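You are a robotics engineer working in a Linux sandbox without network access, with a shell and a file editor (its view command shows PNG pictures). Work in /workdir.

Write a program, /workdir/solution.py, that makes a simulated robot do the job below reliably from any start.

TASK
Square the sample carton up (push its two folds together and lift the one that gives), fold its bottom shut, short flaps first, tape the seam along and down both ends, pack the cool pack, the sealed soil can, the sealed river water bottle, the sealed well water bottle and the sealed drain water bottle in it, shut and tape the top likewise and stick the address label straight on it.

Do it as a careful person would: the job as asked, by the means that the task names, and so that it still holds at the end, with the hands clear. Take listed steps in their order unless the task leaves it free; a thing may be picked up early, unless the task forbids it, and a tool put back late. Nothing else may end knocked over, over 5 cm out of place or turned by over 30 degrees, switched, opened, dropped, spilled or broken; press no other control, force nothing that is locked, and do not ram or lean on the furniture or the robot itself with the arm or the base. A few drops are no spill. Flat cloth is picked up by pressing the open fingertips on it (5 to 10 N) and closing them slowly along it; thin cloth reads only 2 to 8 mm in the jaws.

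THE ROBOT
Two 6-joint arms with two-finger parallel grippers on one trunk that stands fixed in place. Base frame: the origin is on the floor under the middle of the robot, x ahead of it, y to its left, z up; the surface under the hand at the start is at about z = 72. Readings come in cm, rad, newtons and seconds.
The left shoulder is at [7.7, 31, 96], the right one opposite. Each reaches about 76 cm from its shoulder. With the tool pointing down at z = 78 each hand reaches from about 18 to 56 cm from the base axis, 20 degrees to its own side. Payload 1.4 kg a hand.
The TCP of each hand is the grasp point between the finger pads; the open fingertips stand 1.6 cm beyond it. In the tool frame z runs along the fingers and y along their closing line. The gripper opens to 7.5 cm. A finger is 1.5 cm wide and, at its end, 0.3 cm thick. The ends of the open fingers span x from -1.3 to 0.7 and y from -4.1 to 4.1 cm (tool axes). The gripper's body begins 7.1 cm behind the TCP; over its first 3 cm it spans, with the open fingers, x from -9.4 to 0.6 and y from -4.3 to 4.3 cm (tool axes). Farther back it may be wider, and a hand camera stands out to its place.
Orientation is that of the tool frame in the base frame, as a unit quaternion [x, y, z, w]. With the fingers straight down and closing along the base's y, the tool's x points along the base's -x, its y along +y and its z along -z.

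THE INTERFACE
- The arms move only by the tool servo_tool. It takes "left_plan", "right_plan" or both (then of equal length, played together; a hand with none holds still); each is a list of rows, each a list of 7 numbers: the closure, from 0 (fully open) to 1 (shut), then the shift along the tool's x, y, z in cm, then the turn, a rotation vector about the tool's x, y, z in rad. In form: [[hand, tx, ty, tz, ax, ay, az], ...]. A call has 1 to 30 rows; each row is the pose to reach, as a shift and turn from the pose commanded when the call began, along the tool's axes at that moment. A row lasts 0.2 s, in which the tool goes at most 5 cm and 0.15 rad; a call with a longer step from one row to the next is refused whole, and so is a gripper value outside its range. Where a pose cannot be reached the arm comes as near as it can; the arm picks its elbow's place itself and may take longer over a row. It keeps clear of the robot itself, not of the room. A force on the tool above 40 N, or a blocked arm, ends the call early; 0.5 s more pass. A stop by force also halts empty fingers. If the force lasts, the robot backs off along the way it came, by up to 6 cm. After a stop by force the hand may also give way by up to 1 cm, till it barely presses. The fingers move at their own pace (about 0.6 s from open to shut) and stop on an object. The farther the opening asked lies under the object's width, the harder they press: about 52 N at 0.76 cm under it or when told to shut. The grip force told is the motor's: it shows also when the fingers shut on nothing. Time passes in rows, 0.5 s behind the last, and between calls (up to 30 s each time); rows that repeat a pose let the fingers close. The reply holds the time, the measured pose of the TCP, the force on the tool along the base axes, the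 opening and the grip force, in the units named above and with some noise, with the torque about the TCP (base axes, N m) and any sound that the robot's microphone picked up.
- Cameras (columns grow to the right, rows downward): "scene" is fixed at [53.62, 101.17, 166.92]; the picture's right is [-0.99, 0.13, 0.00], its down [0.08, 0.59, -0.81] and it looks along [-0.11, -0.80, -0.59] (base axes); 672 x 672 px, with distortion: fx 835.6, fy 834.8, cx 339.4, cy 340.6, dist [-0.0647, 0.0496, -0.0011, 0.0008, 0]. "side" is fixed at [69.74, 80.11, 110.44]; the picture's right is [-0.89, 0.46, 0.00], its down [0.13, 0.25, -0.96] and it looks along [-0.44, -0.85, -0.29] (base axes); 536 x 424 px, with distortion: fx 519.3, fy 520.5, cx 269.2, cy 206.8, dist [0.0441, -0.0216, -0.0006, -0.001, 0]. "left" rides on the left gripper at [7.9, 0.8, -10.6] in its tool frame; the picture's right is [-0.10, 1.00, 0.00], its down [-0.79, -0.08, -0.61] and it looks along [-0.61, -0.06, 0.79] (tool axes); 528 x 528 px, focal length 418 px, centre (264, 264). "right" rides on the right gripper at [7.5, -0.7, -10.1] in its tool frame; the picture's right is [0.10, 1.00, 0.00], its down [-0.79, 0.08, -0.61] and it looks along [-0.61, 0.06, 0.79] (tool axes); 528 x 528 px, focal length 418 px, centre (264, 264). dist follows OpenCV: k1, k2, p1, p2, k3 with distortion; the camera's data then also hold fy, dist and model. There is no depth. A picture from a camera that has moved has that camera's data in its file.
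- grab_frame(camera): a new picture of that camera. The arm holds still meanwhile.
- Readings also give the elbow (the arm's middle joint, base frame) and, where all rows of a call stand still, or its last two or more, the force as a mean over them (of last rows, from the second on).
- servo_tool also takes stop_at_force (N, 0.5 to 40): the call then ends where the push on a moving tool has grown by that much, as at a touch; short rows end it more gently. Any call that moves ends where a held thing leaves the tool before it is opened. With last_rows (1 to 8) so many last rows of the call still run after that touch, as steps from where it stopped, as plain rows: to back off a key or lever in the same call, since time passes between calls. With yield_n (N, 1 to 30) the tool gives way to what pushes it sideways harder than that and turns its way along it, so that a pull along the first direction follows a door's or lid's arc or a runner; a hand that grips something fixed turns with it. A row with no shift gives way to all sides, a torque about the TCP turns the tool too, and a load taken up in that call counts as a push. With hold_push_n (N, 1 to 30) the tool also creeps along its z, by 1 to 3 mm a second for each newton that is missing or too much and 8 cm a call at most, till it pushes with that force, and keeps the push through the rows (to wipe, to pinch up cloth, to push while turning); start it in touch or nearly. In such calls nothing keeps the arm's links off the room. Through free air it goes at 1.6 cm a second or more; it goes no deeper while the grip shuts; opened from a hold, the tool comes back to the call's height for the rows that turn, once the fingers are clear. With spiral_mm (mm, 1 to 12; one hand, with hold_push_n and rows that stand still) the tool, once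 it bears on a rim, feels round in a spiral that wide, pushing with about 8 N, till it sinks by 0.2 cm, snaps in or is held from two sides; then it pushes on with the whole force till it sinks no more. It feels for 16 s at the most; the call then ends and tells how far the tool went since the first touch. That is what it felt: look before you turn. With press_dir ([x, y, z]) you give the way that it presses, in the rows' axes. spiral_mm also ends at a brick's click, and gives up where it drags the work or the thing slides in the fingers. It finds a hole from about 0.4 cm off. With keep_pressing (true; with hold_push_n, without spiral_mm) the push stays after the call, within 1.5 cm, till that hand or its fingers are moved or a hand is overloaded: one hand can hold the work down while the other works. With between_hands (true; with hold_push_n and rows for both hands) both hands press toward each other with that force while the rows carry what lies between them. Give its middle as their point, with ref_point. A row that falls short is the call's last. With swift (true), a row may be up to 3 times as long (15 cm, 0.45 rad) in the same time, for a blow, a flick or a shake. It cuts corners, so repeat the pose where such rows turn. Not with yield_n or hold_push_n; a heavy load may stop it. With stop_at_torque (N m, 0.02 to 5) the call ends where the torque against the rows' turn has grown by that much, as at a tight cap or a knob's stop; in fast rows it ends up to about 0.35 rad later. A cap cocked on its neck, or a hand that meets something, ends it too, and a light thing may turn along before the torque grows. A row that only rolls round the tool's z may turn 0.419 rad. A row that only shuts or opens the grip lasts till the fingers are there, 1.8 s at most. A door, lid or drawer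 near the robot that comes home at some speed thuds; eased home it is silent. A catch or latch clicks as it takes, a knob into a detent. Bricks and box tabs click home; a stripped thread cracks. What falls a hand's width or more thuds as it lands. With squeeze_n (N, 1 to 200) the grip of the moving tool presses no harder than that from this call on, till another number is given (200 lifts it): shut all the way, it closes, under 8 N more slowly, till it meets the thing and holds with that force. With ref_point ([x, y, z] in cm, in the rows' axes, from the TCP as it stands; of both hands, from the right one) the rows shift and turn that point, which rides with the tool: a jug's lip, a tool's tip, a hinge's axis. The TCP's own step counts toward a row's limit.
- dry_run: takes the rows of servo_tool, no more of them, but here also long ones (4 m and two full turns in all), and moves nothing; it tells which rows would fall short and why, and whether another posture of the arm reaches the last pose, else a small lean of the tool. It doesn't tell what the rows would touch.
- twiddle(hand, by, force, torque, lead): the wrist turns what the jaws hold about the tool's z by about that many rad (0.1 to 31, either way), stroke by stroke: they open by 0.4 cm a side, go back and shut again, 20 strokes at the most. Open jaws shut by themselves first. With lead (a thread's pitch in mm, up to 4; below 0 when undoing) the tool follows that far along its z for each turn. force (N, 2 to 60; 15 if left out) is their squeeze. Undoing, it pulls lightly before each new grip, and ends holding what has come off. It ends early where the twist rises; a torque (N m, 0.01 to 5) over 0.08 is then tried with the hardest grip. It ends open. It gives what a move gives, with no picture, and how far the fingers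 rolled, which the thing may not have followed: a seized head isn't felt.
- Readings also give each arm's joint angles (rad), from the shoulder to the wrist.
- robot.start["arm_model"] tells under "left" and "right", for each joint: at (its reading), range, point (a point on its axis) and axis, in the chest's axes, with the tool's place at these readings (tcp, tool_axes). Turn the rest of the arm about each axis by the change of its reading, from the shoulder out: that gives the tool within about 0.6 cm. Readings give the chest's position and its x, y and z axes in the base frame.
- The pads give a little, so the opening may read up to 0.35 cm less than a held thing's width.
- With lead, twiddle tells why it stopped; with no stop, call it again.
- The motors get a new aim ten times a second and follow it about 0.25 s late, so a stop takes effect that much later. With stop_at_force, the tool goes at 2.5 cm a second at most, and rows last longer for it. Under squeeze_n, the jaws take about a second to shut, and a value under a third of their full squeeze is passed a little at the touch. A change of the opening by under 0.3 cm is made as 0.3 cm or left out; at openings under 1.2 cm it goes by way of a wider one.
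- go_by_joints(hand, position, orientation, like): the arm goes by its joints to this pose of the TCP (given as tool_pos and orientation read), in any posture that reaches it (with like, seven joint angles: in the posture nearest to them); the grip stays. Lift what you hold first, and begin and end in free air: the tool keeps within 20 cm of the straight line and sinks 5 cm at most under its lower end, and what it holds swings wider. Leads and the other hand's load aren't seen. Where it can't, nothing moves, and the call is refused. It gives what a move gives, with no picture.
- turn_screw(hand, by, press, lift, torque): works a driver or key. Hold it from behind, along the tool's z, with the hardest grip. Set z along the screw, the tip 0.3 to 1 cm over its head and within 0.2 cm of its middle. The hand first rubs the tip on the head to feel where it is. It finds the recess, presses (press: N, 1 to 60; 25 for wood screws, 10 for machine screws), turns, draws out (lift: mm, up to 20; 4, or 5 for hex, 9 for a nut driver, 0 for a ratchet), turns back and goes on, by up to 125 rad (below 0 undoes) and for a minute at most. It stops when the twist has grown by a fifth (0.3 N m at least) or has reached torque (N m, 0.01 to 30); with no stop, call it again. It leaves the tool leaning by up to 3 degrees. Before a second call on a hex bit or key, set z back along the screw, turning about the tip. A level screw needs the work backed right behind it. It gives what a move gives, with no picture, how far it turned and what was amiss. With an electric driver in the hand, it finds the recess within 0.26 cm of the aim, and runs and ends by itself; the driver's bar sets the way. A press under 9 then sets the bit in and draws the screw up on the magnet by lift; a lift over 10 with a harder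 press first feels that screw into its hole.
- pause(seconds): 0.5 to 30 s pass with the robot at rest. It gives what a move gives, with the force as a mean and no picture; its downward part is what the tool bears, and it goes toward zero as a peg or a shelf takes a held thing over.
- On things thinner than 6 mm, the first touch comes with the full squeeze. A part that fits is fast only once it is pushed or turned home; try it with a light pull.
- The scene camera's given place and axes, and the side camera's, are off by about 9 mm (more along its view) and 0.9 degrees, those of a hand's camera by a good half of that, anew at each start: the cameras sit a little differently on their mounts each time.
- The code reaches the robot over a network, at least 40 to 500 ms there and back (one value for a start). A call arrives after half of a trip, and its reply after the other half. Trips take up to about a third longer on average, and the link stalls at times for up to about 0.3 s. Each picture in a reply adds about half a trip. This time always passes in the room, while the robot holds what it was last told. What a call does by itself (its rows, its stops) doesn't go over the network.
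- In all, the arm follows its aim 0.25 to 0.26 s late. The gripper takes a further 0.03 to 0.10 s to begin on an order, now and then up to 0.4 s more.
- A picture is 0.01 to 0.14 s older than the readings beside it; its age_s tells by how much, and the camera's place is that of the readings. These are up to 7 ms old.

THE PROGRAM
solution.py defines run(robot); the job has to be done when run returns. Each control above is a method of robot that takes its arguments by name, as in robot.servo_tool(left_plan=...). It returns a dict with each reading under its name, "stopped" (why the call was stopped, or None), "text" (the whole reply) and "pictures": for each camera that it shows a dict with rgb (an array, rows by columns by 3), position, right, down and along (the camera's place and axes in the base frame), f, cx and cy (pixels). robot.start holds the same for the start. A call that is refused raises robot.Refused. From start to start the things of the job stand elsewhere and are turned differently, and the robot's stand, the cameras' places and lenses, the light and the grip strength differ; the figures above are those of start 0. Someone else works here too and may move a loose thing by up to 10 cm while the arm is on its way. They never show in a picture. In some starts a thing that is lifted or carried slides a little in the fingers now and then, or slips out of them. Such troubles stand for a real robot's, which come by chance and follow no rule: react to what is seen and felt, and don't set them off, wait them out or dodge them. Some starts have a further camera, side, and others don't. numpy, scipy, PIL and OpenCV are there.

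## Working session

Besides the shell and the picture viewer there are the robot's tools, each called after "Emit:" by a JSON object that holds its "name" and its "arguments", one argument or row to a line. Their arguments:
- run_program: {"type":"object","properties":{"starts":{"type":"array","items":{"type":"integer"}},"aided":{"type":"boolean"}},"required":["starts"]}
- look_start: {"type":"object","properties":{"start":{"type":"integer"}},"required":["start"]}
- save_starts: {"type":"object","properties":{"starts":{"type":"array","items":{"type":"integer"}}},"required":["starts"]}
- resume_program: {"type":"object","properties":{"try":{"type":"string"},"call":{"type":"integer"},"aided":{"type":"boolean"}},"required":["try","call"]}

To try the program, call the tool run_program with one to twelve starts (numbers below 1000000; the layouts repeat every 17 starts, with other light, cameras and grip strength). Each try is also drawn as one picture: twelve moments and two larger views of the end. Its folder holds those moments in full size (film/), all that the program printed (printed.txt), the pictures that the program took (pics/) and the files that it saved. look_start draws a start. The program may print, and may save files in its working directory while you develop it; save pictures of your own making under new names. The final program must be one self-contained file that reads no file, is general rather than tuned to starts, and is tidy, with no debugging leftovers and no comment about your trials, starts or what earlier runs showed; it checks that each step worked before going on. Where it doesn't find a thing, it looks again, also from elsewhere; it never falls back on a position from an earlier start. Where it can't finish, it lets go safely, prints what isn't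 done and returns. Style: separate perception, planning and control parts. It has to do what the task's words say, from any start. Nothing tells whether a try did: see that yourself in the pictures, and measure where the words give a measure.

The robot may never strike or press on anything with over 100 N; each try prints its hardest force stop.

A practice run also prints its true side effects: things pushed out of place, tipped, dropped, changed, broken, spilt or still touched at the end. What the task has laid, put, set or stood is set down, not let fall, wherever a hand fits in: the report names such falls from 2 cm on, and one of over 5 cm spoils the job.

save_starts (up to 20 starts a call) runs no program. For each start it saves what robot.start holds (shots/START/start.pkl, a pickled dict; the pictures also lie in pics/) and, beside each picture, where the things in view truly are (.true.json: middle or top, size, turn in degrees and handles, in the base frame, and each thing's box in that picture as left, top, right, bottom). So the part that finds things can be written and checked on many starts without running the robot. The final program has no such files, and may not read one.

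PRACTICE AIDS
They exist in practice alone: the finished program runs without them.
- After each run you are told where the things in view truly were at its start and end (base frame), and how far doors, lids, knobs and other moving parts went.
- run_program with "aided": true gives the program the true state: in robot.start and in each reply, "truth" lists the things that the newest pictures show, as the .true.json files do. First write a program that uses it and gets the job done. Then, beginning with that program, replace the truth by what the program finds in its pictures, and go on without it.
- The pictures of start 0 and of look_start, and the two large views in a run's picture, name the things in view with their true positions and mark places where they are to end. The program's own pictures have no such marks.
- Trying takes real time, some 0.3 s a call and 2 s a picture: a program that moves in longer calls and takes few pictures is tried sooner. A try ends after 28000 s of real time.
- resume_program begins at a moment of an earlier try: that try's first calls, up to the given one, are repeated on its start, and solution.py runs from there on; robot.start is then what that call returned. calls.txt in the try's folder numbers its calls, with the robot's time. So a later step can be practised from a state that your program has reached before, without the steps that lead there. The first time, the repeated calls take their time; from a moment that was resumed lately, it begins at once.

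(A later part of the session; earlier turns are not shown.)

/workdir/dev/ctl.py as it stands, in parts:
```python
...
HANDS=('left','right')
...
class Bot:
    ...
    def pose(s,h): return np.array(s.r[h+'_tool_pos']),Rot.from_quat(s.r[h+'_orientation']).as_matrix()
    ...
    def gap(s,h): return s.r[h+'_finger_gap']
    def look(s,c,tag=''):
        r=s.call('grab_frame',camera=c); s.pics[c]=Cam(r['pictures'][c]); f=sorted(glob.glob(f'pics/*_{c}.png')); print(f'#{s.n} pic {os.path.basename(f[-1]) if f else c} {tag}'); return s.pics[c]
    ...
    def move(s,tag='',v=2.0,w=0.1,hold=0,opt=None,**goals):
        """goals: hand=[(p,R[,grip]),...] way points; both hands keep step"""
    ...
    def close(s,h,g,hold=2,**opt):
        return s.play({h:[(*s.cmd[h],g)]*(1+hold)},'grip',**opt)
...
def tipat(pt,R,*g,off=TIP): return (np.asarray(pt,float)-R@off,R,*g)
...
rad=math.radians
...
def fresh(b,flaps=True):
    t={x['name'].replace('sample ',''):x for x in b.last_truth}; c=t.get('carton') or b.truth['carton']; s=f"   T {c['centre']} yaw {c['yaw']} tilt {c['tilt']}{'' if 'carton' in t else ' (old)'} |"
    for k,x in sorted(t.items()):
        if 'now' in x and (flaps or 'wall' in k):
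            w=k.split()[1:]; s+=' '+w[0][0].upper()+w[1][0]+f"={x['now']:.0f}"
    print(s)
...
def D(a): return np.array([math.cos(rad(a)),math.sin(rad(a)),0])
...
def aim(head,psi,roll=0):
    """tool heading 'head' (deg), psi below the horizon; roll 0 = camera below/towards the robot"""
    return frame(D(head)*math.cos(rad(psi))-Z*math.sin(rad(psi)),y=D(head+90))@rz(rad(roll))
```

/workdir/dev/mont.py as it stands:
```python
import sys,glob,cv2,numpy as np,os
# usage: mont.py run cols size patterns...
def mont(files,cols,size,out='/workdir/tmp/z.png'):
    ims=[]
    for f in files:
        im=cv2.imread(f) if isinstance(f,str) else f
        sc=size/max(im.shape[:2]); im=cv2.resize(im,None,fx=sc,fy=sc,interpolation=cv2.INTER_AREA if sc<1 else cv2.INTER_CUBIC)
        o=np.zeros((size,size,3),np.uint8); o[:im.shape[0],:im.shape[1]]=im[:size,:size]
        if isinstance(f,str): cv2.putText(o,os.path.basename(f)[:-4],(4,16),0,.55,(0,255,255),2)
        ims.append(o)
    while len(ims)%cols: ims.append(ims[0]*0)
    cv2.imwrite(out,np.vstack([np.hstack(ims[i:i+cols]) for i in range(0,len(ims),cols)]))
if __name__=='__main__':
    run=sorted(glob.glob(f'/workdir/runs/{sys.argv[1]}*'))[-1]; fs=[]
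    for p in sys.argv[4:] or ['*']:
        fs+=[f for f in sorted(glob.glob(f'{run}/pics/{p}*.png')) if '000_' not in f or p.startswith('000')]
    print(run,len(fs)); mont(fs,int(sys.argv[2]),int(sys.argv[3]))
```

```bash
cd /workdir; echo "021 65" > dev/resume.txt; cat > dev/exp.py <<'E'
from ctl import *
def main(b):
    c=np.array([42,2,72.]); u=D(-78); v=D(12); H=17.8
    def S(al,r=5.,up=0,gap=None,ps=65):
        o={}
        for h,k in (('left',-1),('right',1)):
            tilt=min(.45*al,38); rel=min(al+tilt,90); g=3.2*math.sin(rad(rel))+.3*min(al/10,1) if gap is None else gap
            R=rv(v*k*rad(tilt))@aim(12,ps)
            tip=c+k*(11.5-r*math.sin(rad(al)))*u-1.5*v+(H+up+r*math.cos(rad(al)))*Z
            o[h]=tipat(tip,R,1-g/7.5,off=TIP+[0,-k*g/2,0])
        return o
    for al in (12,25,40,55,75,95):
        b.move(**S(al),v=.5,hold=1); fresh(b)
        if al in (40,95): b.look('side'); b.look('scene')
    b.move(**S(105,gap=0),v=.5,hold=1); fresh(b)
    b.move(**S(125,gap=0),v=.5,hold=1); fresh(b)
    b.move(**S(90,gap=0),v=.5,hold=1); fresh(b)
    b.move(**S(90,gap=0,up=10,r=2),v=1,hold=1); fresh(b); b.look('side'); b.look('scene')
E
python3 dev/dry.py
```

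```text
resumed 021 65 t 99.0 99.0
dry done
```

Emit:
{"name": "resume_program", "arguments": {
  "try": "021_start7",
  "call": 65,
  "aided": true
}}

```text
start 7: the program ran to its end; ended at 120 s after 16 calls; force stops 0; side effects: pk carton left bottom is still touched; pk carton right bottom is still touched; picture: runs/024_start7/film.png
truly, at the start (base frame, cm): sample carton middle [36.3, 14.1, 72.2], turned -70.0 degrees; cool pack middle [31.0, 35.9, 73.2], turned -28.0 degrees; sample carton inside top [32.1, 12.6, 80.3], turned -70.0 degrees; sealed soil can middle [43.6, 46.7, 73.6], turned -84.0 degrees; sealed river water bottle middle [56.0, 19.3, 75.8], turned 133.0 degrees; sealed well water bottle middle [48.2, 33.5, 75.8], turned 167.0 degrees; sealed drain water bottle middle [55.4, 54.7, 75.8], turned 44.0 degrees; address label middle [58.8, 42.0, 79.5], turned -82.0 degrees; red tape gun middle [44.2, -27.6, 74.9], turned 10.0 degrees; sample carton right bottom flap middle [34.6, -7.2, 72.5], turned to -0.0 degrees (shut 90.0, open 0.0); sample carton back bottom flap middle [33.1, -4.0, 73.1], turned to 0.0 degrees (shut 90.0, open 0.0); sample carton right wall middle [42.9, -4.3, 72.5], turned to 2.0 degrees (shut 90.0, open 0.0); sample carton back wall middle [41.7, -1.0, 73.1], turned to 178.0 degrees (shut 90.0, open 0.0)
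truly, at the end (base frame, cm): sample carton middle [32.6, -0.8, 87.5], turned -61.0 degrees; cool pack middle [31.0, 35.9, 73.2], turned -28.0 degrees; sample carton inside top [40.2, 3.3, 90.9], turned -61.0 degrees; sealed soil can middle [43.6, 46.7, 73.6], turned -84.0 degrees; sealed river water bottle middle [56.0, 19.3, 75.8], turned 133.0 degrees; sealed well water bottle middle [48.2, 33.5, 75.8], turned 167.0 degrees; sealed drain water bottle middle [55.4, 54.7, 75.8], turned 44.0 degrees; address label middle [58.8, 42.0, 79.5], turned -82.0 degrees; sample carton left bottom flap middle [35.6, 13.0, 95.0], turned to -27.5 degrees (shut 90.0, open 0.0); sample carton right bottom flap middle [47.4, -10.2, 94.8], turned to -13.3 degrees (shut 90.0, open 0.0); sample carton left wall middle [35.0, 10.9, 86.8], turned to 70.5 degrees (shut 90.0, open 0.0); sample carton right wall middle [46.2, -9.6, 86.2], turned to 70.5 degrees (shut 90.0, open 0.0); sample carton front bottom flap middle [33.6, -0.5, 96.6], turned to -1.4 degrees (shut 90.0, open 0.0); sample carton back bottom flap middle [49.8, 2.4, 94.5], turned to -2.1 degrees (shut 90.0, open 0.0); sample carton left top flap middle [33.9, 10.7, 78.1], turned to -1.3 degrees (shut 90.0, open 0.0); sample carton back wall middle [48.6, 2.0, 85.5], turned to 109.5 degrees (shut 90.0, open 0.0)
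truly, parts that move: sample carton right bottom flap turns from 90 (shut) to 0 (open) degrees: -0 at the start, -13.3 to 30.4 on the way, -13.3 at the end; sample carton back bottom flap turns from 90 (shut) to 0 (open) degrees: 0 at the start, -4.7 to 2.6 on the way, -2.1 at the end; sample carton right wall turns from 90 (shut) to 0 (open) degrees: 2 at the start, 2 to 135 on the way, 70.5 at the end; sample carton back wall turns from 90 (shut) to 0 (open) degrees: 178 at the start, 45 to 178 on the way, 109.5 at the end; sample carton front bottom flap turns from 90 (shut) to 0 (open) degrees: 0.2 at the start, -3.2 to 0.2 on the way, -1.4 at the end; sample carton left bottom flap turns from 90 (shut) to 0 (open) degrees: 0 at the start, -27.5 to 24.5 on the way, -27.5 at the end; sample carton back top flap turns from 90 (shut) to 0 (open) degrees: -0.7 at the start, -0.7 to -0.7 on the way, -0.7 at the end; sample carton right top flap turns from 90 (shut) to 0 (open) degrees: 1.2 at the start, -1.5 to 1.2 on the way, -1.5 at the end
```

```bash
cd /workdir; dev/lg | grep -v pic; python3 dev/mont.py 0 3 480
```

```text
/workdir/runs/024_start7
resumed 021 65 t 99.0 99.2
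#66  L p37.9,12.4,95.9 d0.0,1.0,-0.3 a3 F2,0,2 g1.2 | R p42.3,-9.1,96.4 d0.2,-0.9,0.1 a2 F2,0,2 g1.1 
   T [33.6, 0.8, 85.1] yaw -70.0 tilt 90 | Bb=-2 Bw=103 Fb=-1 Lb=2 Lt=-1 Lw=77 Rb=4 Rt=-0 Rw=77
#67  L p38.0,11.6,95.8 d-0.2,1.6,-0.2 a4 F1,2,3 g2.2 | R p42.2,-8.4,95.9 d0.5,-1.5,-0.1 a3 F2,-0,3 g2.2 
   T [33.6, 0.9, 85.1] yaw -69.0 tilt 90 | Bb=-2 Bw=104 Fb=-1 Lb=7 Lt=-1 Lw=76 Rb=7 Rt=-0 Rw=76
#68  L p38.3,11.0,95.7 d-0.1,2.3,0.1 a6 F-0,3,5 g3.1 | R p42.4,-7.6,95.8 d0.9,-2.0,0.3 a5 F2,-3,4 g3.0 
   T [33.9, 1.0, 85.1] yaw -69.0 tilt 90 | Bb=-2 Bw=104 Fb=-1 Lb=12 Lt=-1 Lw=76 Rb=12 Rt=-0 Rw=76
#71  L p38.9,10.7,95.4 d0.3,2.8,0.7 a7 F-1,6,10 g3.4 | R p43.0,-7.1,95.6 d1.7,-2.3,0.9 a6 F1,-5,6 g3.4 
   T [34.5, 1.3, 85.1] yaw -69.0 tilt 90 | Bb=-2 Bw=105 Fb=-3 Lb=19 Lt=-1 Lw=75 Rb=17 Rw=75
#72  L p40.4,10.7,95.1 d1.7,3.2,1.8 a9 F-4,9,15 g3.5 | R p44.3,-6.3,95.1 d3.1,-2.0,1.8 a9 F3,-6,8 g3.4 
   T [36.0, 1.0, 85.1] yaw -69.0 tilt 91 | Bb=-5 Bw=102 Fb=-3 Lb=24 Lt=-1 Lw=78 Rb=30 Rw=78
#73  L p41.7,10.7,95.0 d3.0,3.2,3.3 a11 F-9,13,19 g3.6 | R p45.5,-6.7,95.0 d4.2,-2.4,3.4 a12 F-2,-10,12 g3.5 
   T [37.1, 0.5, 85.1] yaw -69.0 tilt 91 | Bb=-4 Bw=101 Fb=-2 Lb=20 Lt=-2 Lw=79 Rb=30 Rt=-1 Rw=79
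#76  L p43.1,11.6,95.3 d4.7,2.6,5.6 a15 F-8,14,22 g2.2 | R p48.4,-8.3,96.1 d6.9,-2.5,6.4 a19 F-2,-10,17 g1.7 
   T [39.4, 0.1, 84.9] yaw -66.0 tilt 91 | Bb=-2 Bw=105 Fb=-1 Lb=2 Lt=-4 Lw=75 Rb=14 Rw=75
#77  L p44.1,12.0,95.2 d5.9,2.3,7.1 a18 F-12,16,25 g1.9 | R p49.7,-8.8,95.9 d8.0,-2.3,7.8 a22 F-1,-9,18 g1.6 
   T [40.8, -0.4, 84.7] yaw -65.0 tilt 90 | Bb=-2 Bw=106 Fb=-1 Lb=-6 Lt=-5 Lw=74 Rb=14 Rw=74
#78  L p44.0,12.3,95.8 d5.6,3.5,4.8 a17 F-6,13,12 g1.4 | R p49.5,-8.9,96.1 d8.0,-3.2,5.1 a22 F3,-9,9 g1.5 
   T [40.8, -0.5, 84.8] yaw -65.0 tilt 90 | Bb=-2 Bw=106 Fb=-1 Lb=-10 Lt=-4 Lw=74 Rb=13 Rw=74
#79  L p36.2,14.4,97.6 d-1.6,2.6,-3.4 a10 F-3,5,-2 g0.3 | R p44.2,-11.8,98.8 d2.1,-3.2,-2.2 a10 F2,-4,-2 g0.7 
   T [32.6, -0.8, 87.5] yaw -61.0 tilt 97 | Bb=-2 Bw=110 Fb=-1 Lb=-28 Lt=-1 Lw=70 Rb=-13 Rt=-2 Rw=70
/workdir/runs/024_start7 7
```

View /workdir/tmp/z.png

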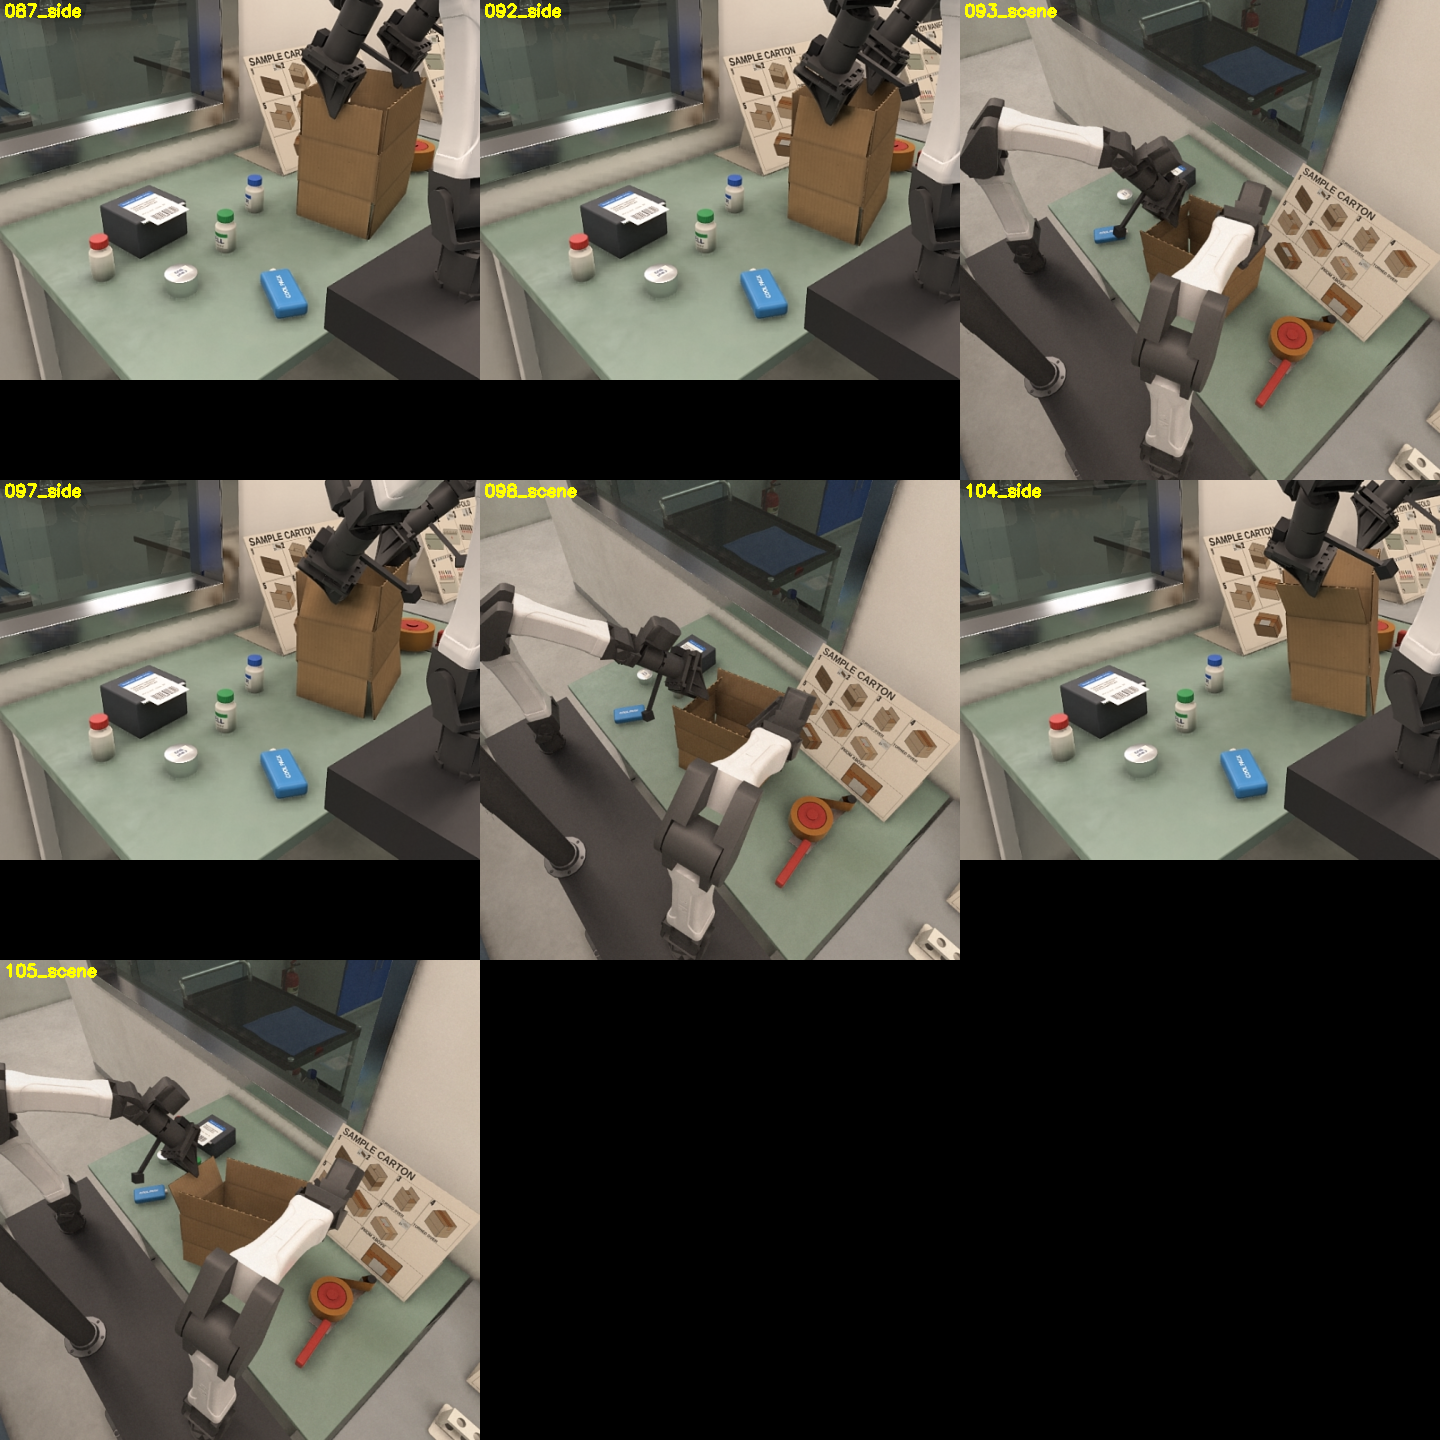

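```bash
cd /workdir
dev/lg 022 | grep -v pic | tail -32; python3 dev/mont.py 022 3 400
```

```text
/workdir/runs/022_start7
resumed 021 68 t 103.2 103.3
[42.    1.35 72.  ] -72.57285674657511 -7.386043151267267
#69  L p40.6,13.0,102.5 d0.1,-0.1,-0.1 a1 F2,-1,2 g5.2 | R p42.3,-9.1,101.9 d-0.0,-0.2,-0.7 a1 F3,2,2 g5.3 
#70  L p40.2,18.9,102.4 d-0.3,0.1,-0.1 a1 F-2,-1,-1 g5.2 | R p43.3,-16.4,102.4 d-0.3,-0.2,-0.1 a1 F-4,1,-2 g5.3 
#71  L p40.8,18.2,96.8 d0.2,0.4,0.3 a1 F1,0,1 g5.2 | R p43.6,-15.7,96.5 d0.2,-0.5,-0.1 a1 F2,-1,1 g5.3 
#72  L p40.7,14.1,96.6 d-0.2,0.3,0.1 a0 F-0,1,0 g5.2 | R p43.1,-11.5,96.0 d0.0,-0.3,-0.6 a1 F2,-0,0 g5.3 
   T [33.8, 1.9, 85.1] yaw -69.0 tilt 90 | Bb=-2 Bw=116 Fb=-1 Lb=1 Lt=-1 Lw=64 Rb=1 Rt=-0 Rw=64
#73  L p40.8,12.5,96.2 d-0.3,0.5,0.1 a1 F-2,1,-0 g5.2 | R p43.0,-9.9,95.8 d0.1,-0.6,-0.4 a0 F2,-2,1 g5.3 
   T [34.4, 0.6, 85.1] yaw -51.0 tilt 90 | Bb=-2 Bw=124 Fb=-1 Lb=3 Lt=-1 Lw=56 Rb=2 Rt=-0 Rw=56
#74  L p41.2,10.4,95.4 d-0.0,0.4,0.5 a0 F-1,2,1 g5.2 | R p43.1,-8.0,95.1 d0.3,-0.7,0.2 a1 F1,-2,1 g5.3 
   T [36.6, 0.5, 85.1] yaw -39.0 tilt 90 | Bb=-2 Bw=137 Fb=-1 Lb=3 Lt=-1 Lw=43 Rb=3 Rw=43
#77  L p41.4,9.2,93.4 d0.1,0.5,0.6 a1 F-0,1,1 g5.2 | R p43.8,-6.2,94.5 d1.2,-0.2,1.7 a4 F2,-1,2 g5.3 
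   T [36.4, 0.8, 85.1] yaw -30.0 tilt 90 | Bb=-2 Bw=147 Fb=-1 Lb=2 Lt=-1 Lw=33 Rb=2 Rw=33
#78  L p41.5,8.9,91.5 d0.1,0.5,0.5 a1 F-1,2,1 g5.2 | R p43.2,-6.0,91.8 d0.6,-0.3,0.8 a2 F1,-1,2 g5.3 
   T [35.3, 0.0, 85.1] yaw -24.0 tilt 90 | Bb=-2 Bw=148 Fb=-1 Lb=2 Lt=-1 Lw=32 Rb=2 Rw=32
#79  L p41.5,8.8,90.1 d0.2,0.1,1.0 a0 F-1,2,4 g5.2 | R p43.4,-6.0,90.3 d0.7,0.0,1.2 a3 F0,-1,3 g5.3 
   T [35.1, -0.2, 85.1] yaw -22.0 tilt 90 | Bb=-2 Bw=148 Fb=-1 Lb=2 Lt=-1 Lw=32 Rb=2 Rw=32
#82  L p41.6,8.7,89.9 d0.3,-0.7,2.1 a3 F-0,0,8 g5.2 | R p43.6,-6.2,89.7 d0.9,0.5,1.9 a4 F2,-2,6 g5.2 
   T [35.2, -0.1, 85.1] yaw -21.0 tilt 90 | Bb=-2 Bw=150 Fb=-1 Lb=2 Lt=-1 Lw=30 Rb=2 Rw=30
#83  L p41.0,8.7,91.1 d-0.4,0.3,-0.9 a2 F-1,2,-1 g5.2 | R p42.6,-6.2,91.1 d0.0,-0.5,-0.9 a0 F0,-1,-2 g5.3 
   T [34.2, -1.6, 85.1] yaw -15.0 tilt 90 | Bb=-2 Bt=-0 Bw=144 Fb=-1 Lb=1 Lw=36 Rb=2 Rw=36
#84  L p40.7,9.8,94.4 d-0.6,0.1,-1.1 a2 F-1,-1,-3 g5.2 | R p42.4,-7.3,94.1 d-0.3,-0.4,-1.4 a1 F-0,-0,-2 g5.3 
   T [34.0, -1.8, 87.5] yaw -18.0 tilt 88 | Bb=-2 Bt=-0 Bw=138 Fb=-1 Lb=1 Lw=42 Rb=2 Rw=42
#85  L p40.8,13.2,101.0 d-0.2,0.1,-0.8 a2 F-1,-1,-1 g5.2 | R p43.0,-10.7,101.0 d-0.0,-0.3,-0.7 a0 F-0,1,-2 g5.3 
   T [34.8, 1.5, 85.1] yaw -28.0 tilt 90 | Bb=-0 Bw=121 Fb=-1 Lb=1 Lt=-1 Lw=59 Rb=1 Rw=59
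/workdir/runs/022_start7 7
```

View /workdir/tmp/z.png

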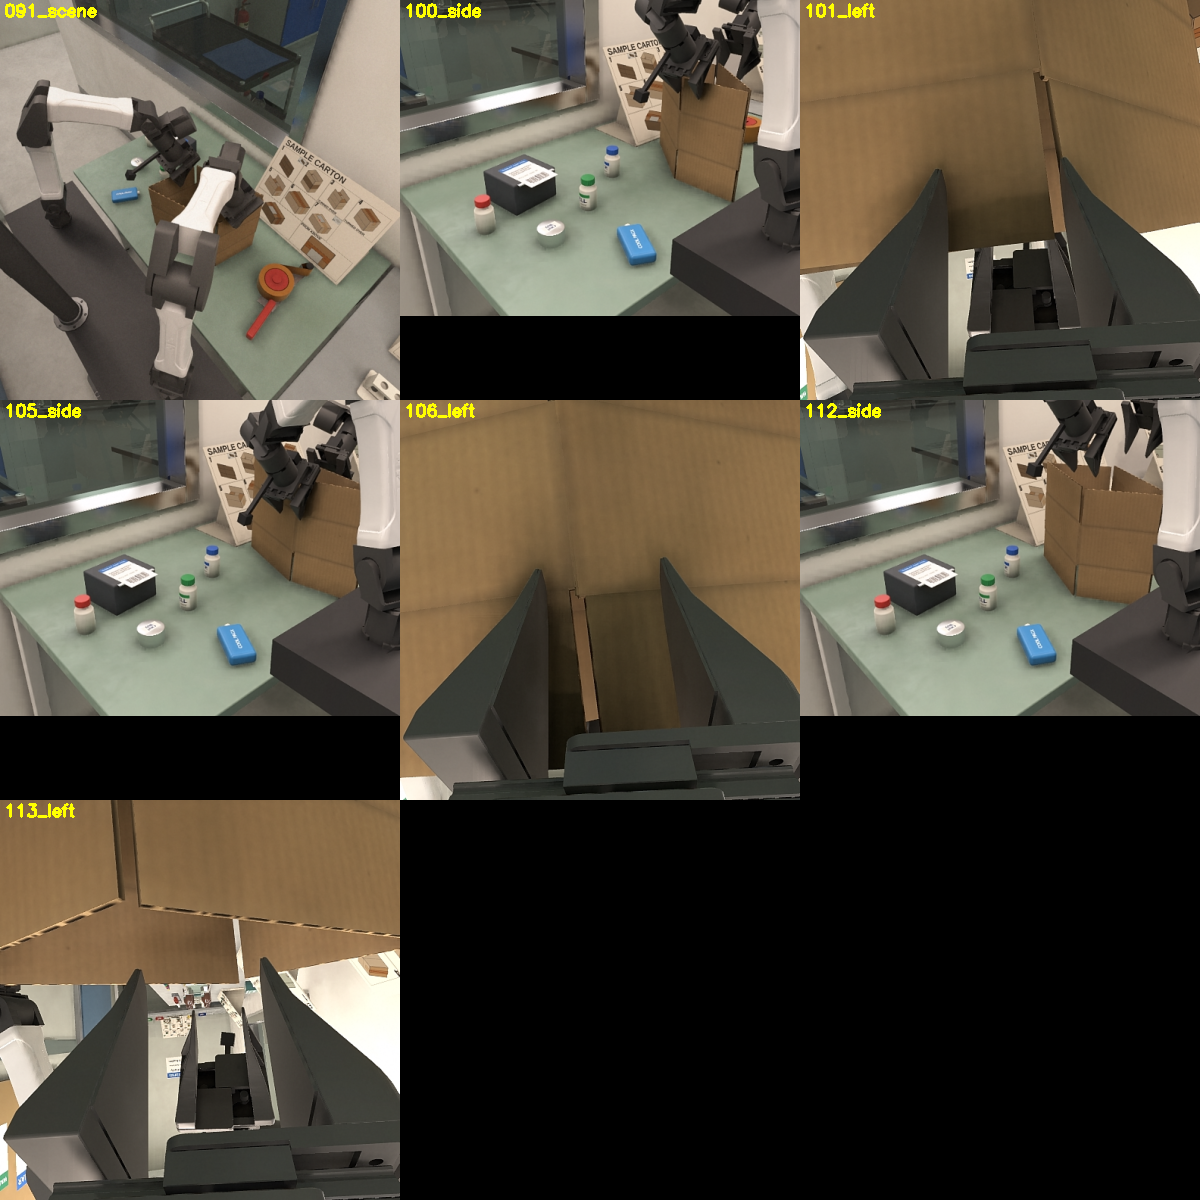

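```bash
cd /workdir; cat >> dev/ctl.py <<'E'
def track(b,goals,v=.6,w=.1,gain=1.,lim=5.,hold=1,tag=''):
    """one step towards goals; the lag seen so far is added to the command"""
    o={}
    for h,g in goals.items():
        p,R=b.pose(h); cp,cR=b.cmd[h]; d=(cp-p)*gain; n=np.linalg.norm(d); d*=min(1,lim/max(n,1e-6))
        e=Rot.from_matrix(cR@R.T).as_rotvec()*gain; e*=min(1,.3/max(np.linalg.norm(e),1e-6))
        o[h]=(g[0]+d,rv(e)@g[1],*g[2:])
    return b.move(tag,v=v,w=w,hold=hold,**o)
E
cat > dev/exp.py <<'E'
from ctl import *
def main(b):
    c=np.array([41.5,1.6,72.]); u=D(-78); v=D(12); H=17.8
    def S(al,r=6.3,up=0,gap=None,ps=65):
        o={}
        for h,k in (('left',-1),('right',1)):
            tilt=min(.45*al,35); g=min(1+al*.05,3) if gap is None else gap
            R=rv(v*k*rad(tilt))@aim(12,ps)
            tip=c+k*(11.6-r*math.sin(rad(al)))*u-1.5*v+(H+up+r*math.cos(rad(al)))*Z
            o[h]=tipat(tip,R,1-g/7.5,off=TIP+[0,-k*g/2,0])
        return o
    def where():
        s=''
        for h,k in (('left',-1),('right',1)):
            p,R=b.pose(h); t=p+R@(TIP+[0,-k*b.gap(h)/2,0])-c; x=11.6-k*t@u; z=t[2]-H; s+=f' r{math.hypot(x,z):.1f} a{math.degrees(math.atan2(x,z)):.0f} v{t@v:.1f} |'
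        print('   ',s)
    b.close('left',.87,0); b.close('right',.87,0); b.move(**S(0),v=.5)
    for al in (10,20,32,45,60,75,90,105):
        track(b,S(al),gain=.9); fresh(b); where()
        if al in (45,90): b.look('side')
    b.move(**S(60,up=1.5),v=.7,hold=1); fresh(b); where()
    b.move(**S(40,up=8),v=1,hold=1); fresh(b); b.look('side'); b.look('scene')
E
python3 dev/dry.py
```

```text
resumed 021 65 t 99.0 99.0
     r6.3 a10 v-1.5 | r6.3 a10 v-1.5 |
     r6.3 a20 v-1.5 | r6.3 a20 v-1.5 |
     r6.3 a32 v-1.5 | r6.3 a32 v-1.5 |
     r6.3 a45 v-1.5 | r6.3 a45 v-1.5 |
     r6.3 a60 v-1.5 | r6.3 a60 v-1.5 |
     r6.3 a75 v-1.5 | r6.3 a75 v-1.5 |
     r6.3 a90 v-1.5 | r6.3 a90 v-1.5 |
     r6.3 a105 v-1.5 | r6.3 a105 v-1.5 |
     r7.2 a50 v-1.5 | r7.2 a50 v-1.5 |
dry done
```

Emit:
{"name": "resume_program", "arguments": {
  "try": "021_start7",
  "call": 65,
  "aided": true
}}

```text
start 7: the program ran to its end; ended at 127 s after 17 calls; force stops 0; side effects: none; picture: runs/025_start7/film.png
truly, at the start (base frame, cm): sample carton middle [36.3, 14.1, 72.2], turned -70.0 degrees; cool pack middle [31.0, 35.9, 73.2], turned -28.0 degrees; sample carton inside top [32.1, 12.6, 80.3], turned -70.0 degrees; sealed soil can middle [43.6, 46.7, 73.6], turned -84.0 degrees; sealed river water bottle middle [56.0, 19.3, 75.8], turned 133.0 degrees; sealed well water bottle middle [48.2, 33.5, 75.8], turned 167.0 degrees; sealed drain water bottle middle [55.4, 54.7, 75.8], turned 44.0 degrees; address label middle [58.8, 42.0, 79.5], turned -82.0 degrees; red tape gun middle [44.2, -27.6, 74.9], turned 10.0 degrees; sample carton right bottom flap middle [34.6, -7.2, 72.5], turned to -0.0 degrees (shut 90.0, open 0.0); sample carton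 back bottom flap middle [33.1, -4.0, 73.1], turned to 0.0 degrees (shut 90.0, open 0.0); sample carton right wall middle [42.9, -4.3, 72.5], turned to 2.0 degrees (shut 90.0, open 0.0); sample carton back wall middle [41.7, -1.0, 73.1], turned to 178.0 degrees (shut 90.0, open 0.0)
truly, at the end (base frame, cm): sample carton middle [32.9, -1.1, 85.1], turned -64.0 degrees; cool pack middle [31.0, 35.9, 73.2], turned -28.0 degrees; sealed soil can middle [43.6, 46.7, 73.6], turned -84.0 degrees; sealed river water bottle middle [56.0, 19.3, 75.8], turned 133.0 degrees; sealed well water bottle middle [48.2, 33.5, 75.8], turned 167.0 degrees; sealed drain water bottle middle [55.4, 54.7, 75.8], turned 44.0 degrees; address label middle [58.8, 42.0, 79.5], turned -82.0 degrees; sample carton left bottom flap middle [36.2, 9.3, 93.0], turned to 37.6 degrees (shut 90.0, open 0.0); sample carton right bottom flap middle [45.2, -6.8, 93.0], turned to 38.9 degrees (shut 90.0, open 0.0); sample carton front bottom flap middle [32.1, -1.5, 94.2], turned to -12.1 degrees (shut 90.0, open 0.0); sample carton back bottom flap middle [49.4, 3.9, 94.2], turned to -12.9 degrees (shut 90.0, open 0.0); sample carton left wall middle [35.5, 11.7, 85.1], turned to 79.7 degrees (shut 90.0, open 0.0); sample carton right wall middle [45.9, -9.3, 85.1], turned to 79.7 degrees (shut 90.0, open 0.0); sample carton back wall middle [48.6, 3.5, 85.1], turned to 100.3 degrees (shut 90.0, open 0.0); sample carton left top flap middle [35.5, 11.7, 76.4], turned to -1.0 degrees (shut 90.0, open 0.0); sample carton right top flap middle [45.9, -9.4, 76.4], turned to -1.4 degrees (shut 90.0, open 0.0)
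truly, parts that move: sample carton right bottom flap turns from 90 (shut) to 0 (open) degrees: -0 at the start, -1.6 to 70 on the way, 38.9 at the end; sample carton back bottom flap turns from 90 (shut) to 0 (open) degrees: 0 at the start, -30.9 to 0 on the way, -12.9 at the end; sample carton right wall turns from 90 (shut) to 0 (open) degrees: 2 at the start, 2 to 86.2 on the way, 79.7 at the end; sample carton back wall turns from 90 (shut) to 0 (open) degrees: 178 at the start, 93.8 to 178 on the way, 100.3 at the end; sample carton left bottom flap turns from 90 (shut) to 0 (open) degrees: 0.6 at the start, -0.1 to 69.1 on the way, 37.6 at the end; sample carton left wall turns from 90 (shut) to 0 (open) degrees: 86.2 at the start, 66.1 to 86.2 on the way, 79.7 at the end; sample carton front bottom flap turns from 90 (shut) to 0 (open) degrees: -0.6 at the start, -29.3 to -0.6 on the way, -12.1 at the end; sample carton left top flap turns from 90 (shut) to 0 (open) degrees: -1.2 at the start, -1.2 to -1 on the way, -1 at the end
```

```bash
cd /workdir; dev/lg | grep -v pic; python3 dev/mont.py 0 3 400 09 1
```

```text
/workdir/runs/025_start7
resumed 021 65 t 99.0 99.2
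#66 grip L p40.5,13.9,96.4 d0.0,0.5,0.1 a2 F0,0,0 g0.9 
#67 grip R p42.5,-10.1,96.4 d0.1,-0.4,0.1 a2 F-2,-1,-1 g0.9 
#68  L p37.5,12.1,97.4 d0.4,0.1,-0.2 a1 F3,-1,1 g0.9 | R p41.9,-10.3,96.7 d0.1,-0.6,-0.9 a1 F-1,-1,-2 g0.9 
#69  L p37.1,11.8,97.5 d-0.0,1.0,-0.2 a3 F1,1,1 g1.4 | R p41.4,-9.2,97.2 d-0.1,-1.2,-1.1 a3 F2,1,-1 g1.4 
   T [32.6, 0.4, 85.3] yaw -68.0 tilt 90 | Bb=-2 Bw=104 Fb=-1 Lb=4 Lt=-1 Lw=76 Rb=3 Rt=-0 Rw=76
     r6.2 a0 v-1.6 | r5.9 a5 v-1.8 |
#70  L p37.2,10.5,97.3 d-0.5,1.7,-0.2 a5 F0,2,2 g2.1 | R p41.5,-8.3,97.4 d0.2,-2.0,-1.0 a5 F2,-1,-0 g2.1 
   T [32.7, 0.7, 85.4] yaw -67.0 tilt 90 | Bb=-2 Bw=111 Fb=-1 Lb=9 Lt=-1 Lw=69 Rb=9 Rt=-0 Rw=69
     r6.1 a11 v-1.8 | r6.1 a10 v-1.4 |
#71  L p37.6,9.6,96.9 d-0.7,2.8,-0.2 a7 F-2,5,5 g2.7 | R p42.0,-7.4,96.9 d1.2,-3.2,-0.9 a8 F4,-4,1 g2.4 
   T [33.0, 1.2, 85.1] yaw -66.0 tilt 90 | Bb=-4 Bw=114 Fb=-4 Lb=14 Lt=-1 Lw=66 Rb=16 Rw=66
     r5.7 a19 v-1.5 | r5.7 a18 v-0.8 |
#72  L p38.0,8.4,96.3 d-0.8,3.6,-0.0 a9 F-3,7,9 g3.1 | R p42.2,-5.8,96.5 d2.5,-3.7,-0.5 a10 F4,-6,4 g3.1 
   T [33.3, 1.3, 85.1] yaw -66.0 tilt 90 | Bb=-10 Bw=114 Fb=-11 Lb=30 Lt=-1 Lw=66 Rb=28 Rw=66
     r5.6 a35 v-1.4 | r5.8 a33 v-0.3 |
#74  L p39.5,6.6,95.4 d0.5,3.4,0.4 a8 F-4,8,9 g3.1 | R p42.2,-5.2,95.2 d3.8,-4.4,-0.2 a13 F3,-10,5 g3.2 
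   T [34.2, -0.7, 85.1] yaw -67.0 tilt 90 | Bb=-17 Bw=105 Fb=-14 Lb=49 Lt=-1 Lw=75 Rb=53 Rt=-0 Rw=75
     r6.6 a58 v-0.2 | r5.2 a49 v-0.1 |
#75  L p40.4,6.4,94.6 d2.4,3.3,1.5 a10 F-2,11,12 g3.1 | R p42.6,-4.7,94.5 d5.3,-4.6,0.9 a16 F4,-14,10 g3.2 
   T [35.0, -0.8, 85.1] yaw -67.0 tilt 91 | Bb=-21 Bw=103 Fb=-18 Lb=58 Lt=-1 Lw=77 Rb=62 Rt=-0 Rw=77
     r6.8 a66 v0.6 | r5.4 a60 v0.5 |
#76  L p40.8,6.4,94.0 d4.6,3.3,3.5 a14 F-4,16,16 g3.1 | R p43.0,-4.4,94.0 d6.3,-4.0,2.8 a17 F0,-15,13 g3.1 
   T [35.5, -0.6, 85.1] yaw -67.0 tilt 91 | Bb=-25 Bw=103 Fb=-22 Lb=64 Lt=-1 Lw=77 Rb=66 Rt=-1 Rw=77
     r6.8 a71 v1.1 | r5.5 a67 v1.0 |
#78  L p41.1,6.3,93.0 d6.2,2.6,5.4 a17 F-8,18,22 g3.1 | R p43.3,-4.2,93.4 d6.8,-2.8,4.9 a17 F-1,-18,19 g3.1 
   T [35.8, -0.5, 85.0] yaw -67.0 tilt 91 | Bb=-31 Bw=103 Fb=-29 Lb=69 Lt=-1 Lw=77 Rb=70 Rt=-2 Rw=77
     r6.7 a80 v1.3 | r5.5 a74 v1.3 |
#79  L p38.0,7.0,95.6 d-0.3,0.5,-0.9 a2 F-0,2,-0 g3.1 | R p40.9,-4.7,95.5 d0.3,-0.5,-0.9 a0 F-0,-1,-1 g3.1 
   T [33.0, -1.5, 85.1] yaw -63.0 tilt 90 | Bb=-13 Bw=99 Fb=-12 Lb=50 Lt=-1 Lw=81 Rb=56 Rt=-2 Rw=81
     r6.1 a52 v-1.8 | r6.1 a53 v-1.3 |
#80  L p38.1,7.7,104.3 d-0.0,0.1,-0.2 a1 F-0,1,-2 g3.0 | R p40.6,-5.6,104.5 d-0.2,-0.3,0.0 a1 F-2,-2,-0 g3.1 
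   T [32.9, -1.1, 85.1] yaw -64.0 tilt 90 | Bb=-13 Bw=100 Fb=-12 Lb=38 Lt=-1 Lw=80 Rb=39 Rt=-1 Rw=80
/workdir/runs/025_start7 4
```

View /workdir/tmp/z.png

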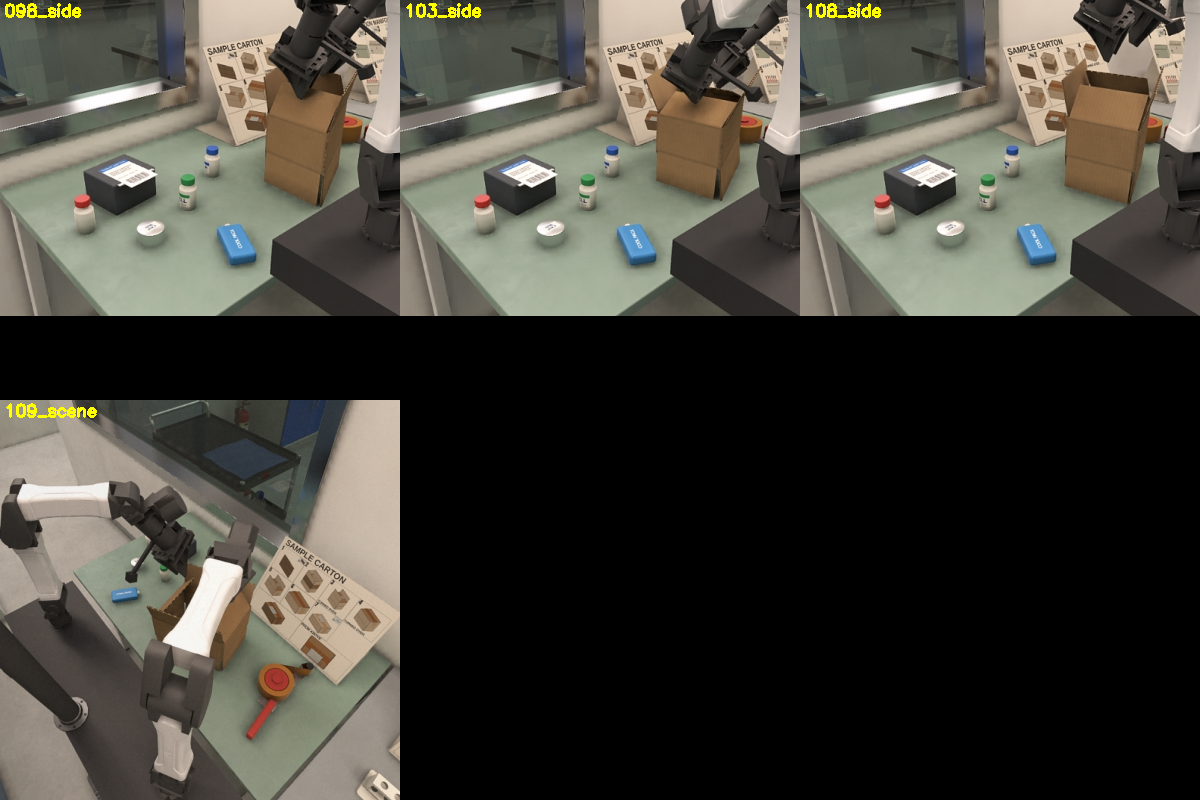

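```bash
cd /workdir
cat > dev/exp.py <<'E'
from ctl import *
def main(b):
    c=np.array([41.5,1.6,72.]); u=D(-78); v=D(12); H=17.8
    def S(al,r=6.3,up=0,gap=0,ps=65,tilt=0,sh=0,hands=HANDS,dv=-1.5):
        o={}
        for h,k in (('left',-1),('right',1)):
            R=rv(v*k*rad(tilt))@aim(12+sh,ps)
            tip=c+k*(11.6-r*math.sin(rad(al)))*D(-78-sh)+dv*v+(H+up+r*math.cos(rad(al)))*Z
            if h in hands: o[h]=tipat(tip,R,1-gap/7.5,off=TIP+[0,-k*gap/2,0])
        return o
    def where():
        s=''
        for h,k in (('left',-1),('right',1)):
            p,R=b.pose(h); t=p+R@(TIP+[0,-k*b.gap(h)/2,0])-c; x=11.6-k*t@u; z=t[2]-H; s+=f' r{math.hypot(x,z):.1f} a{math.degrees(math.atan2(x,z)):.0f} v{t@v:.1f} |'
        print('   ',s)
    b.move(**S(0,r=5,sh=6),hold=1); fresh(b)
    b.move(**S(25,r=5,sh=6,tilt=-3),hold=1); fresh(b); where()
    for al,g,t,r in ((15,1.2,-8,5.2),(25,2.4,0,5.5),(38,3.2,12,5.8),(52,3.2,22,6),(68,3,30,6.3),(85,2,35,6.3)):
        track(b,S(al,r=r,gap=g,tilt=t,sh=3),gain=.9); fresh(b); where()
    b.look('side')
    b.move(**S(55,up=1.5,tilt=35),v=.7,hold=1); b.move(**S(40,up=8,tilt=35),v=1,hold=1); fresh(b)
    b.move(right=(b.cmd['right'][0]+12*u+3*Z,None))
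    L=dict(hands=['left'],ps=75,dv=-2.5)
    b.move(**S(60,up=4,tilt=10,**L),hold=1)
    for al,t in ((75,10),(95,5),(115,0),(135,0)):
        track(b,S(al,tilt=t,**L),gain=.9); fresh(b); where()
    b.look('side')
    b.move(left=[S(110,**L)['left'],S(90,**L)['left'],S(90,up=11,**L)['left']],v=1,hold=1); fresh(b); b.look('side')
E
python3 dev/dry.py | grep -v '^     r'
```

```text
resumed 021 65 t 99.0 99.0
  WARN #68 {'pair': 0.3}
  WARN #84 {'lik': 0.8}
dry done
```

Emit:
{"name": "resume_program", "arguments": {
  "try": "021_start7",
  "call": 65,
  "aided": true
}}

```text
start 7: the program ran to its end; ended at 104 s after 4 calls; force stops 0; side effects: pk carton left bottom is still touched; pk carton right bottom is still touched; picture: runs/026_start7/film.png
truly, at the start (base frame, cm): sample carton middle [36.3, 14.1, 72.2], turned -70.0 degrees; cool pack middle [31.0, 35.9, 73.2], turned -28.0 degrees; sample carton inside top [32.1, 12.6, 80.3], turned -70.0 degrees; sealed soil can middle [43.6, 46.7, 73.6], turned -84.0 degrees; sealed river water bottle middle [56.0, 19.3, 75.8], turned 133.0 degrees; sealed well water bottle middle [48.2, 33.5, 75.8], turned 167.0 degrees; sealed drain water bottle middle [55.4, 54.7, 75.8], turned 44.0 degrees; address label middle [58.8, 42.0, 79.5], turned -82.0 degrees; red tape gun middle [44.2, -27.6, 74.9], turned 10.0 degrees; sample carton right bottom flap middle [34.6, -7.2, 72.5], turned to -0.0 degrees (shut 90.0, open 0.0); sample carton back bottom flap middle [33.1, -4.0, 73.1], turned to 0.0 degrees (shut 90.0, open 0.0); sample carton right wall middle [42.9, -4.3, 72.5], turned to 2.0 degrees (shut 90.0, open 0.0); sample carton back wall middle [41.7, -1.0, 73.1], turned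 to 178.0 degrees (shut 90.0, open 0.0)
truly, at the end (base frame, cm): sample carton middle [32.3, -0.5, 85.1], turned -70.0 degrees; cool pack middle [31.0, 35.9, 73.2], turned -28.0 degrees; sealed soil can middle [43.6, 46.7, 73.6], turned -84.0 degrees; sealed river water bottle middle [56.0, 19.3, 75.8], turned 133.0 degrees; sealed well water bottle middle [48.2, 33.5, 75.8], turned 167.0 degrees; sealed drain water bottle middle [55.4, 54.7, 75.8], turned 44.0 degrees; address label middle [58.8, 42.0, 79.5], turned -82.0 degrees; sample carton left bottom flap middle [36.4, 12.3, 93.9], turned to 2.7 degrees (shut 90.0, open 0.0); sample carton right bottom flap middle [44.1, -9.3, 93.9], turned to 2.5 degrees (shut 90.0, open 0.0); sample carton left wall middle [36.4, 12.5, 85.1], turned to 84.2 degrees (shut 90.0, open 0.0); sample carton right wall middle [44.2, -9.5, 85.1], turned to 84.2 degrees (shut 90.0, open 0.0); sample carton front bottom flap middle [32.3, -0.5, 94.3], turned to -0.6 degrees (shut 90.0, open 0.0); sample carton back bottom flap middle [48.3, 3.5, 94.3], turned to -1.9 degrees (shut 90.0, open 0.0); sample carton back wall middle [48.2, 3.5, 85.1], turned to 95.8 degrees (shut 90.0, open 0.0); sample carton left top flap middle [36.4, 12.6, 76.4], turned to -1.2 degrees (shut 90.0, open 0.0); sample carton right top flap middle [44.2, -9.5, 76.4], turned to -0.5 degrees (shut 90.0, open 0.0)
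truly, parts that move: sample carton right bottom flap turns from 90 (shut) to 0 (open) degrees: -0 at the start, -1.6 to 4.9 on the way, 2.5 at the end; sample carton back bottom flap turns from 90 (shut) to 0 (open) degrees: 0 at the start, -1.9 to 0 on the way, -1.9 at the end; sample carton right wall turns from 90 (shut) to 0 (open) degrees: 2 at the start, 2 to 88 on the way, 84.2 at the end; sample carton back wall turns from 90 (shut) to 0 (open) degrees: 178 at the start, 92 to 178 on the way, 95.8 at the end; sample carton left bottom flap turns from 90 (shut) to 0 (open) degrees: 0.6 at the start, -0.4 to 5.2 on the way, 2.7 at the end; sample carton left wall turns from 90 (shut) to 0 (open) degrees: 86.2 at the start, 84.2 to 88 on the way, 84.2 at the end; sample carton front bottom flap turns from 90 (shut) to 0 (open) degrees: -0.6 at the start, -0.6 to -0.6 on the way, -0.6 at the end; sample carton left top flap turns from 90 (shut) to 0 (open) degrees: -1.2 at the start, -1.2 to -1.2 on the way, -1.2 at the end
```

```bash
cd /workdir; dev/lg | grep -v pic; python3 dev/mont.py 0 3 400 09 1
```

```text
/workdir/runs/026_start7
resumed 021 65 t 99.0 99.2
#66  L p38.1,13.1,96.3 d-0.1,0.5,0.1 a1 F2,0,4 g0.3 | R p41.7,-10.6,96.1 d1.0,-0.1,-0.2 a3 F4,2,1 g0.3 
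   T [32.8, -0.7, 85.2] yaw -72.0 tilt 90 | Bb=-2 Bw=92 Fb=-1 Lb=-0 Lt=-1 Lw=88 Rb=0 Rt=-0 Rw=88
#67  L p37.7,12.3,96.4 d-0.8,1.8,0.5 a3 F-1,5,3 g0.3 | R p41.6,-9.9,96.2 d1.1,-1.6,0.4 a4 F-1,-4,-1 g0.3 
   T [32.6, -0.7, 85.2] yaw -70.0 tilt 90 | Bb=-2 Bw=94 Fb=-1 Lb=5 Lt=-1 Lw=86 Rb=5 Rt=-0 Rw=86
     r5.1 a0 v-0.9 | r5.0 a2 v-1.6 |
#68  L p37.7,12.2,96.1 d-1.1,3.4,0.4 a4 F2,-1,1 g1.2 | R p41.4,-10.0,96.1 d1.6,-3.2,0.2 a5 F2,1,1 g1.2 stopped in row 3 (left hand): the arm was blocked (hand on something outside); the comm
ABORTED
/workdir/runs/026_start7 1
```

View /workdir/tmp/z.png

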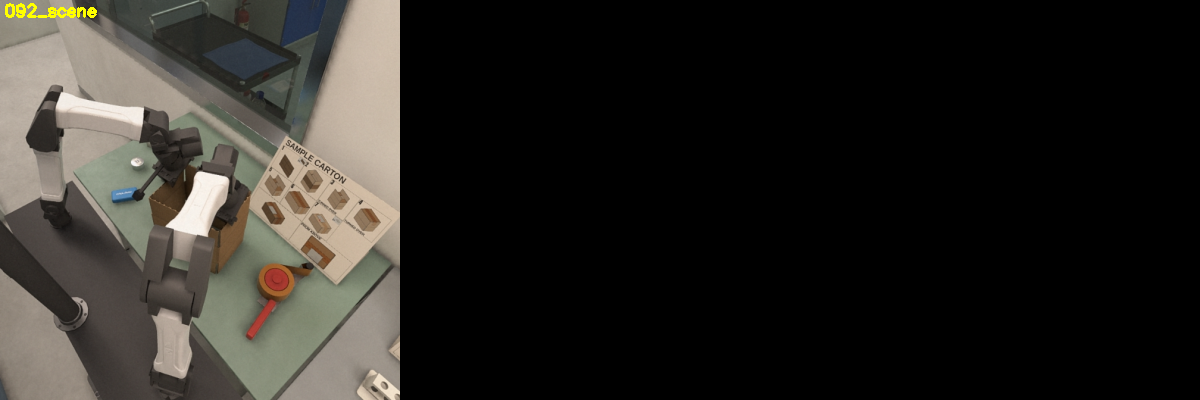

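```bash
cd /workdir; W=600 dev/lg | grep '#68' -A2; tail -5 runs/026_start7/calls.txt | cut -c1-300
```

```text
#68  L p37.7,12.2,96.1 d-1.1,3.4,0.4 a4 F2,-1,1 g1.2 | R p41.4,-10.0,96.1 d1.6,-3.2,0.2 a5 F2,1,1 g1.2 stopped in row 3 (left hand): the arm was blocked (hand on something outside); the commanded pose is now the measured one
#69 pic 092_scene.png 
ABORTED
65 99.2 s grab_frame
66 100.8 s servo_tool
67 102.0 s servo_tool
68 103.2 s servo_tool
69 103.4 s grab_frame
```

```bash
cd /workdir; python3 - <<'E'
s=open('dev/exp.py').read()
s=s.replace("b.move(**S(25,r=5,sh=6,tilt=-3),hold=1); fresh(b); where()","b.mem['lenient']=1; b.move(**S(18,r=5,sh=6),hold=1); fresh(b); where()")
s=s.replace("((15,1.2,-8,5.2),(25,2.4,0,5.5),","((25,2.6,4,5.5),")
open('dev/exp.py','w').write(s)
E
python3 dev/dry.py | grep -v '^     r'
```

```text
resumed 021 65 t 99.0 99.0
  WARN #83 {'lik': 0.8}
dry done
```

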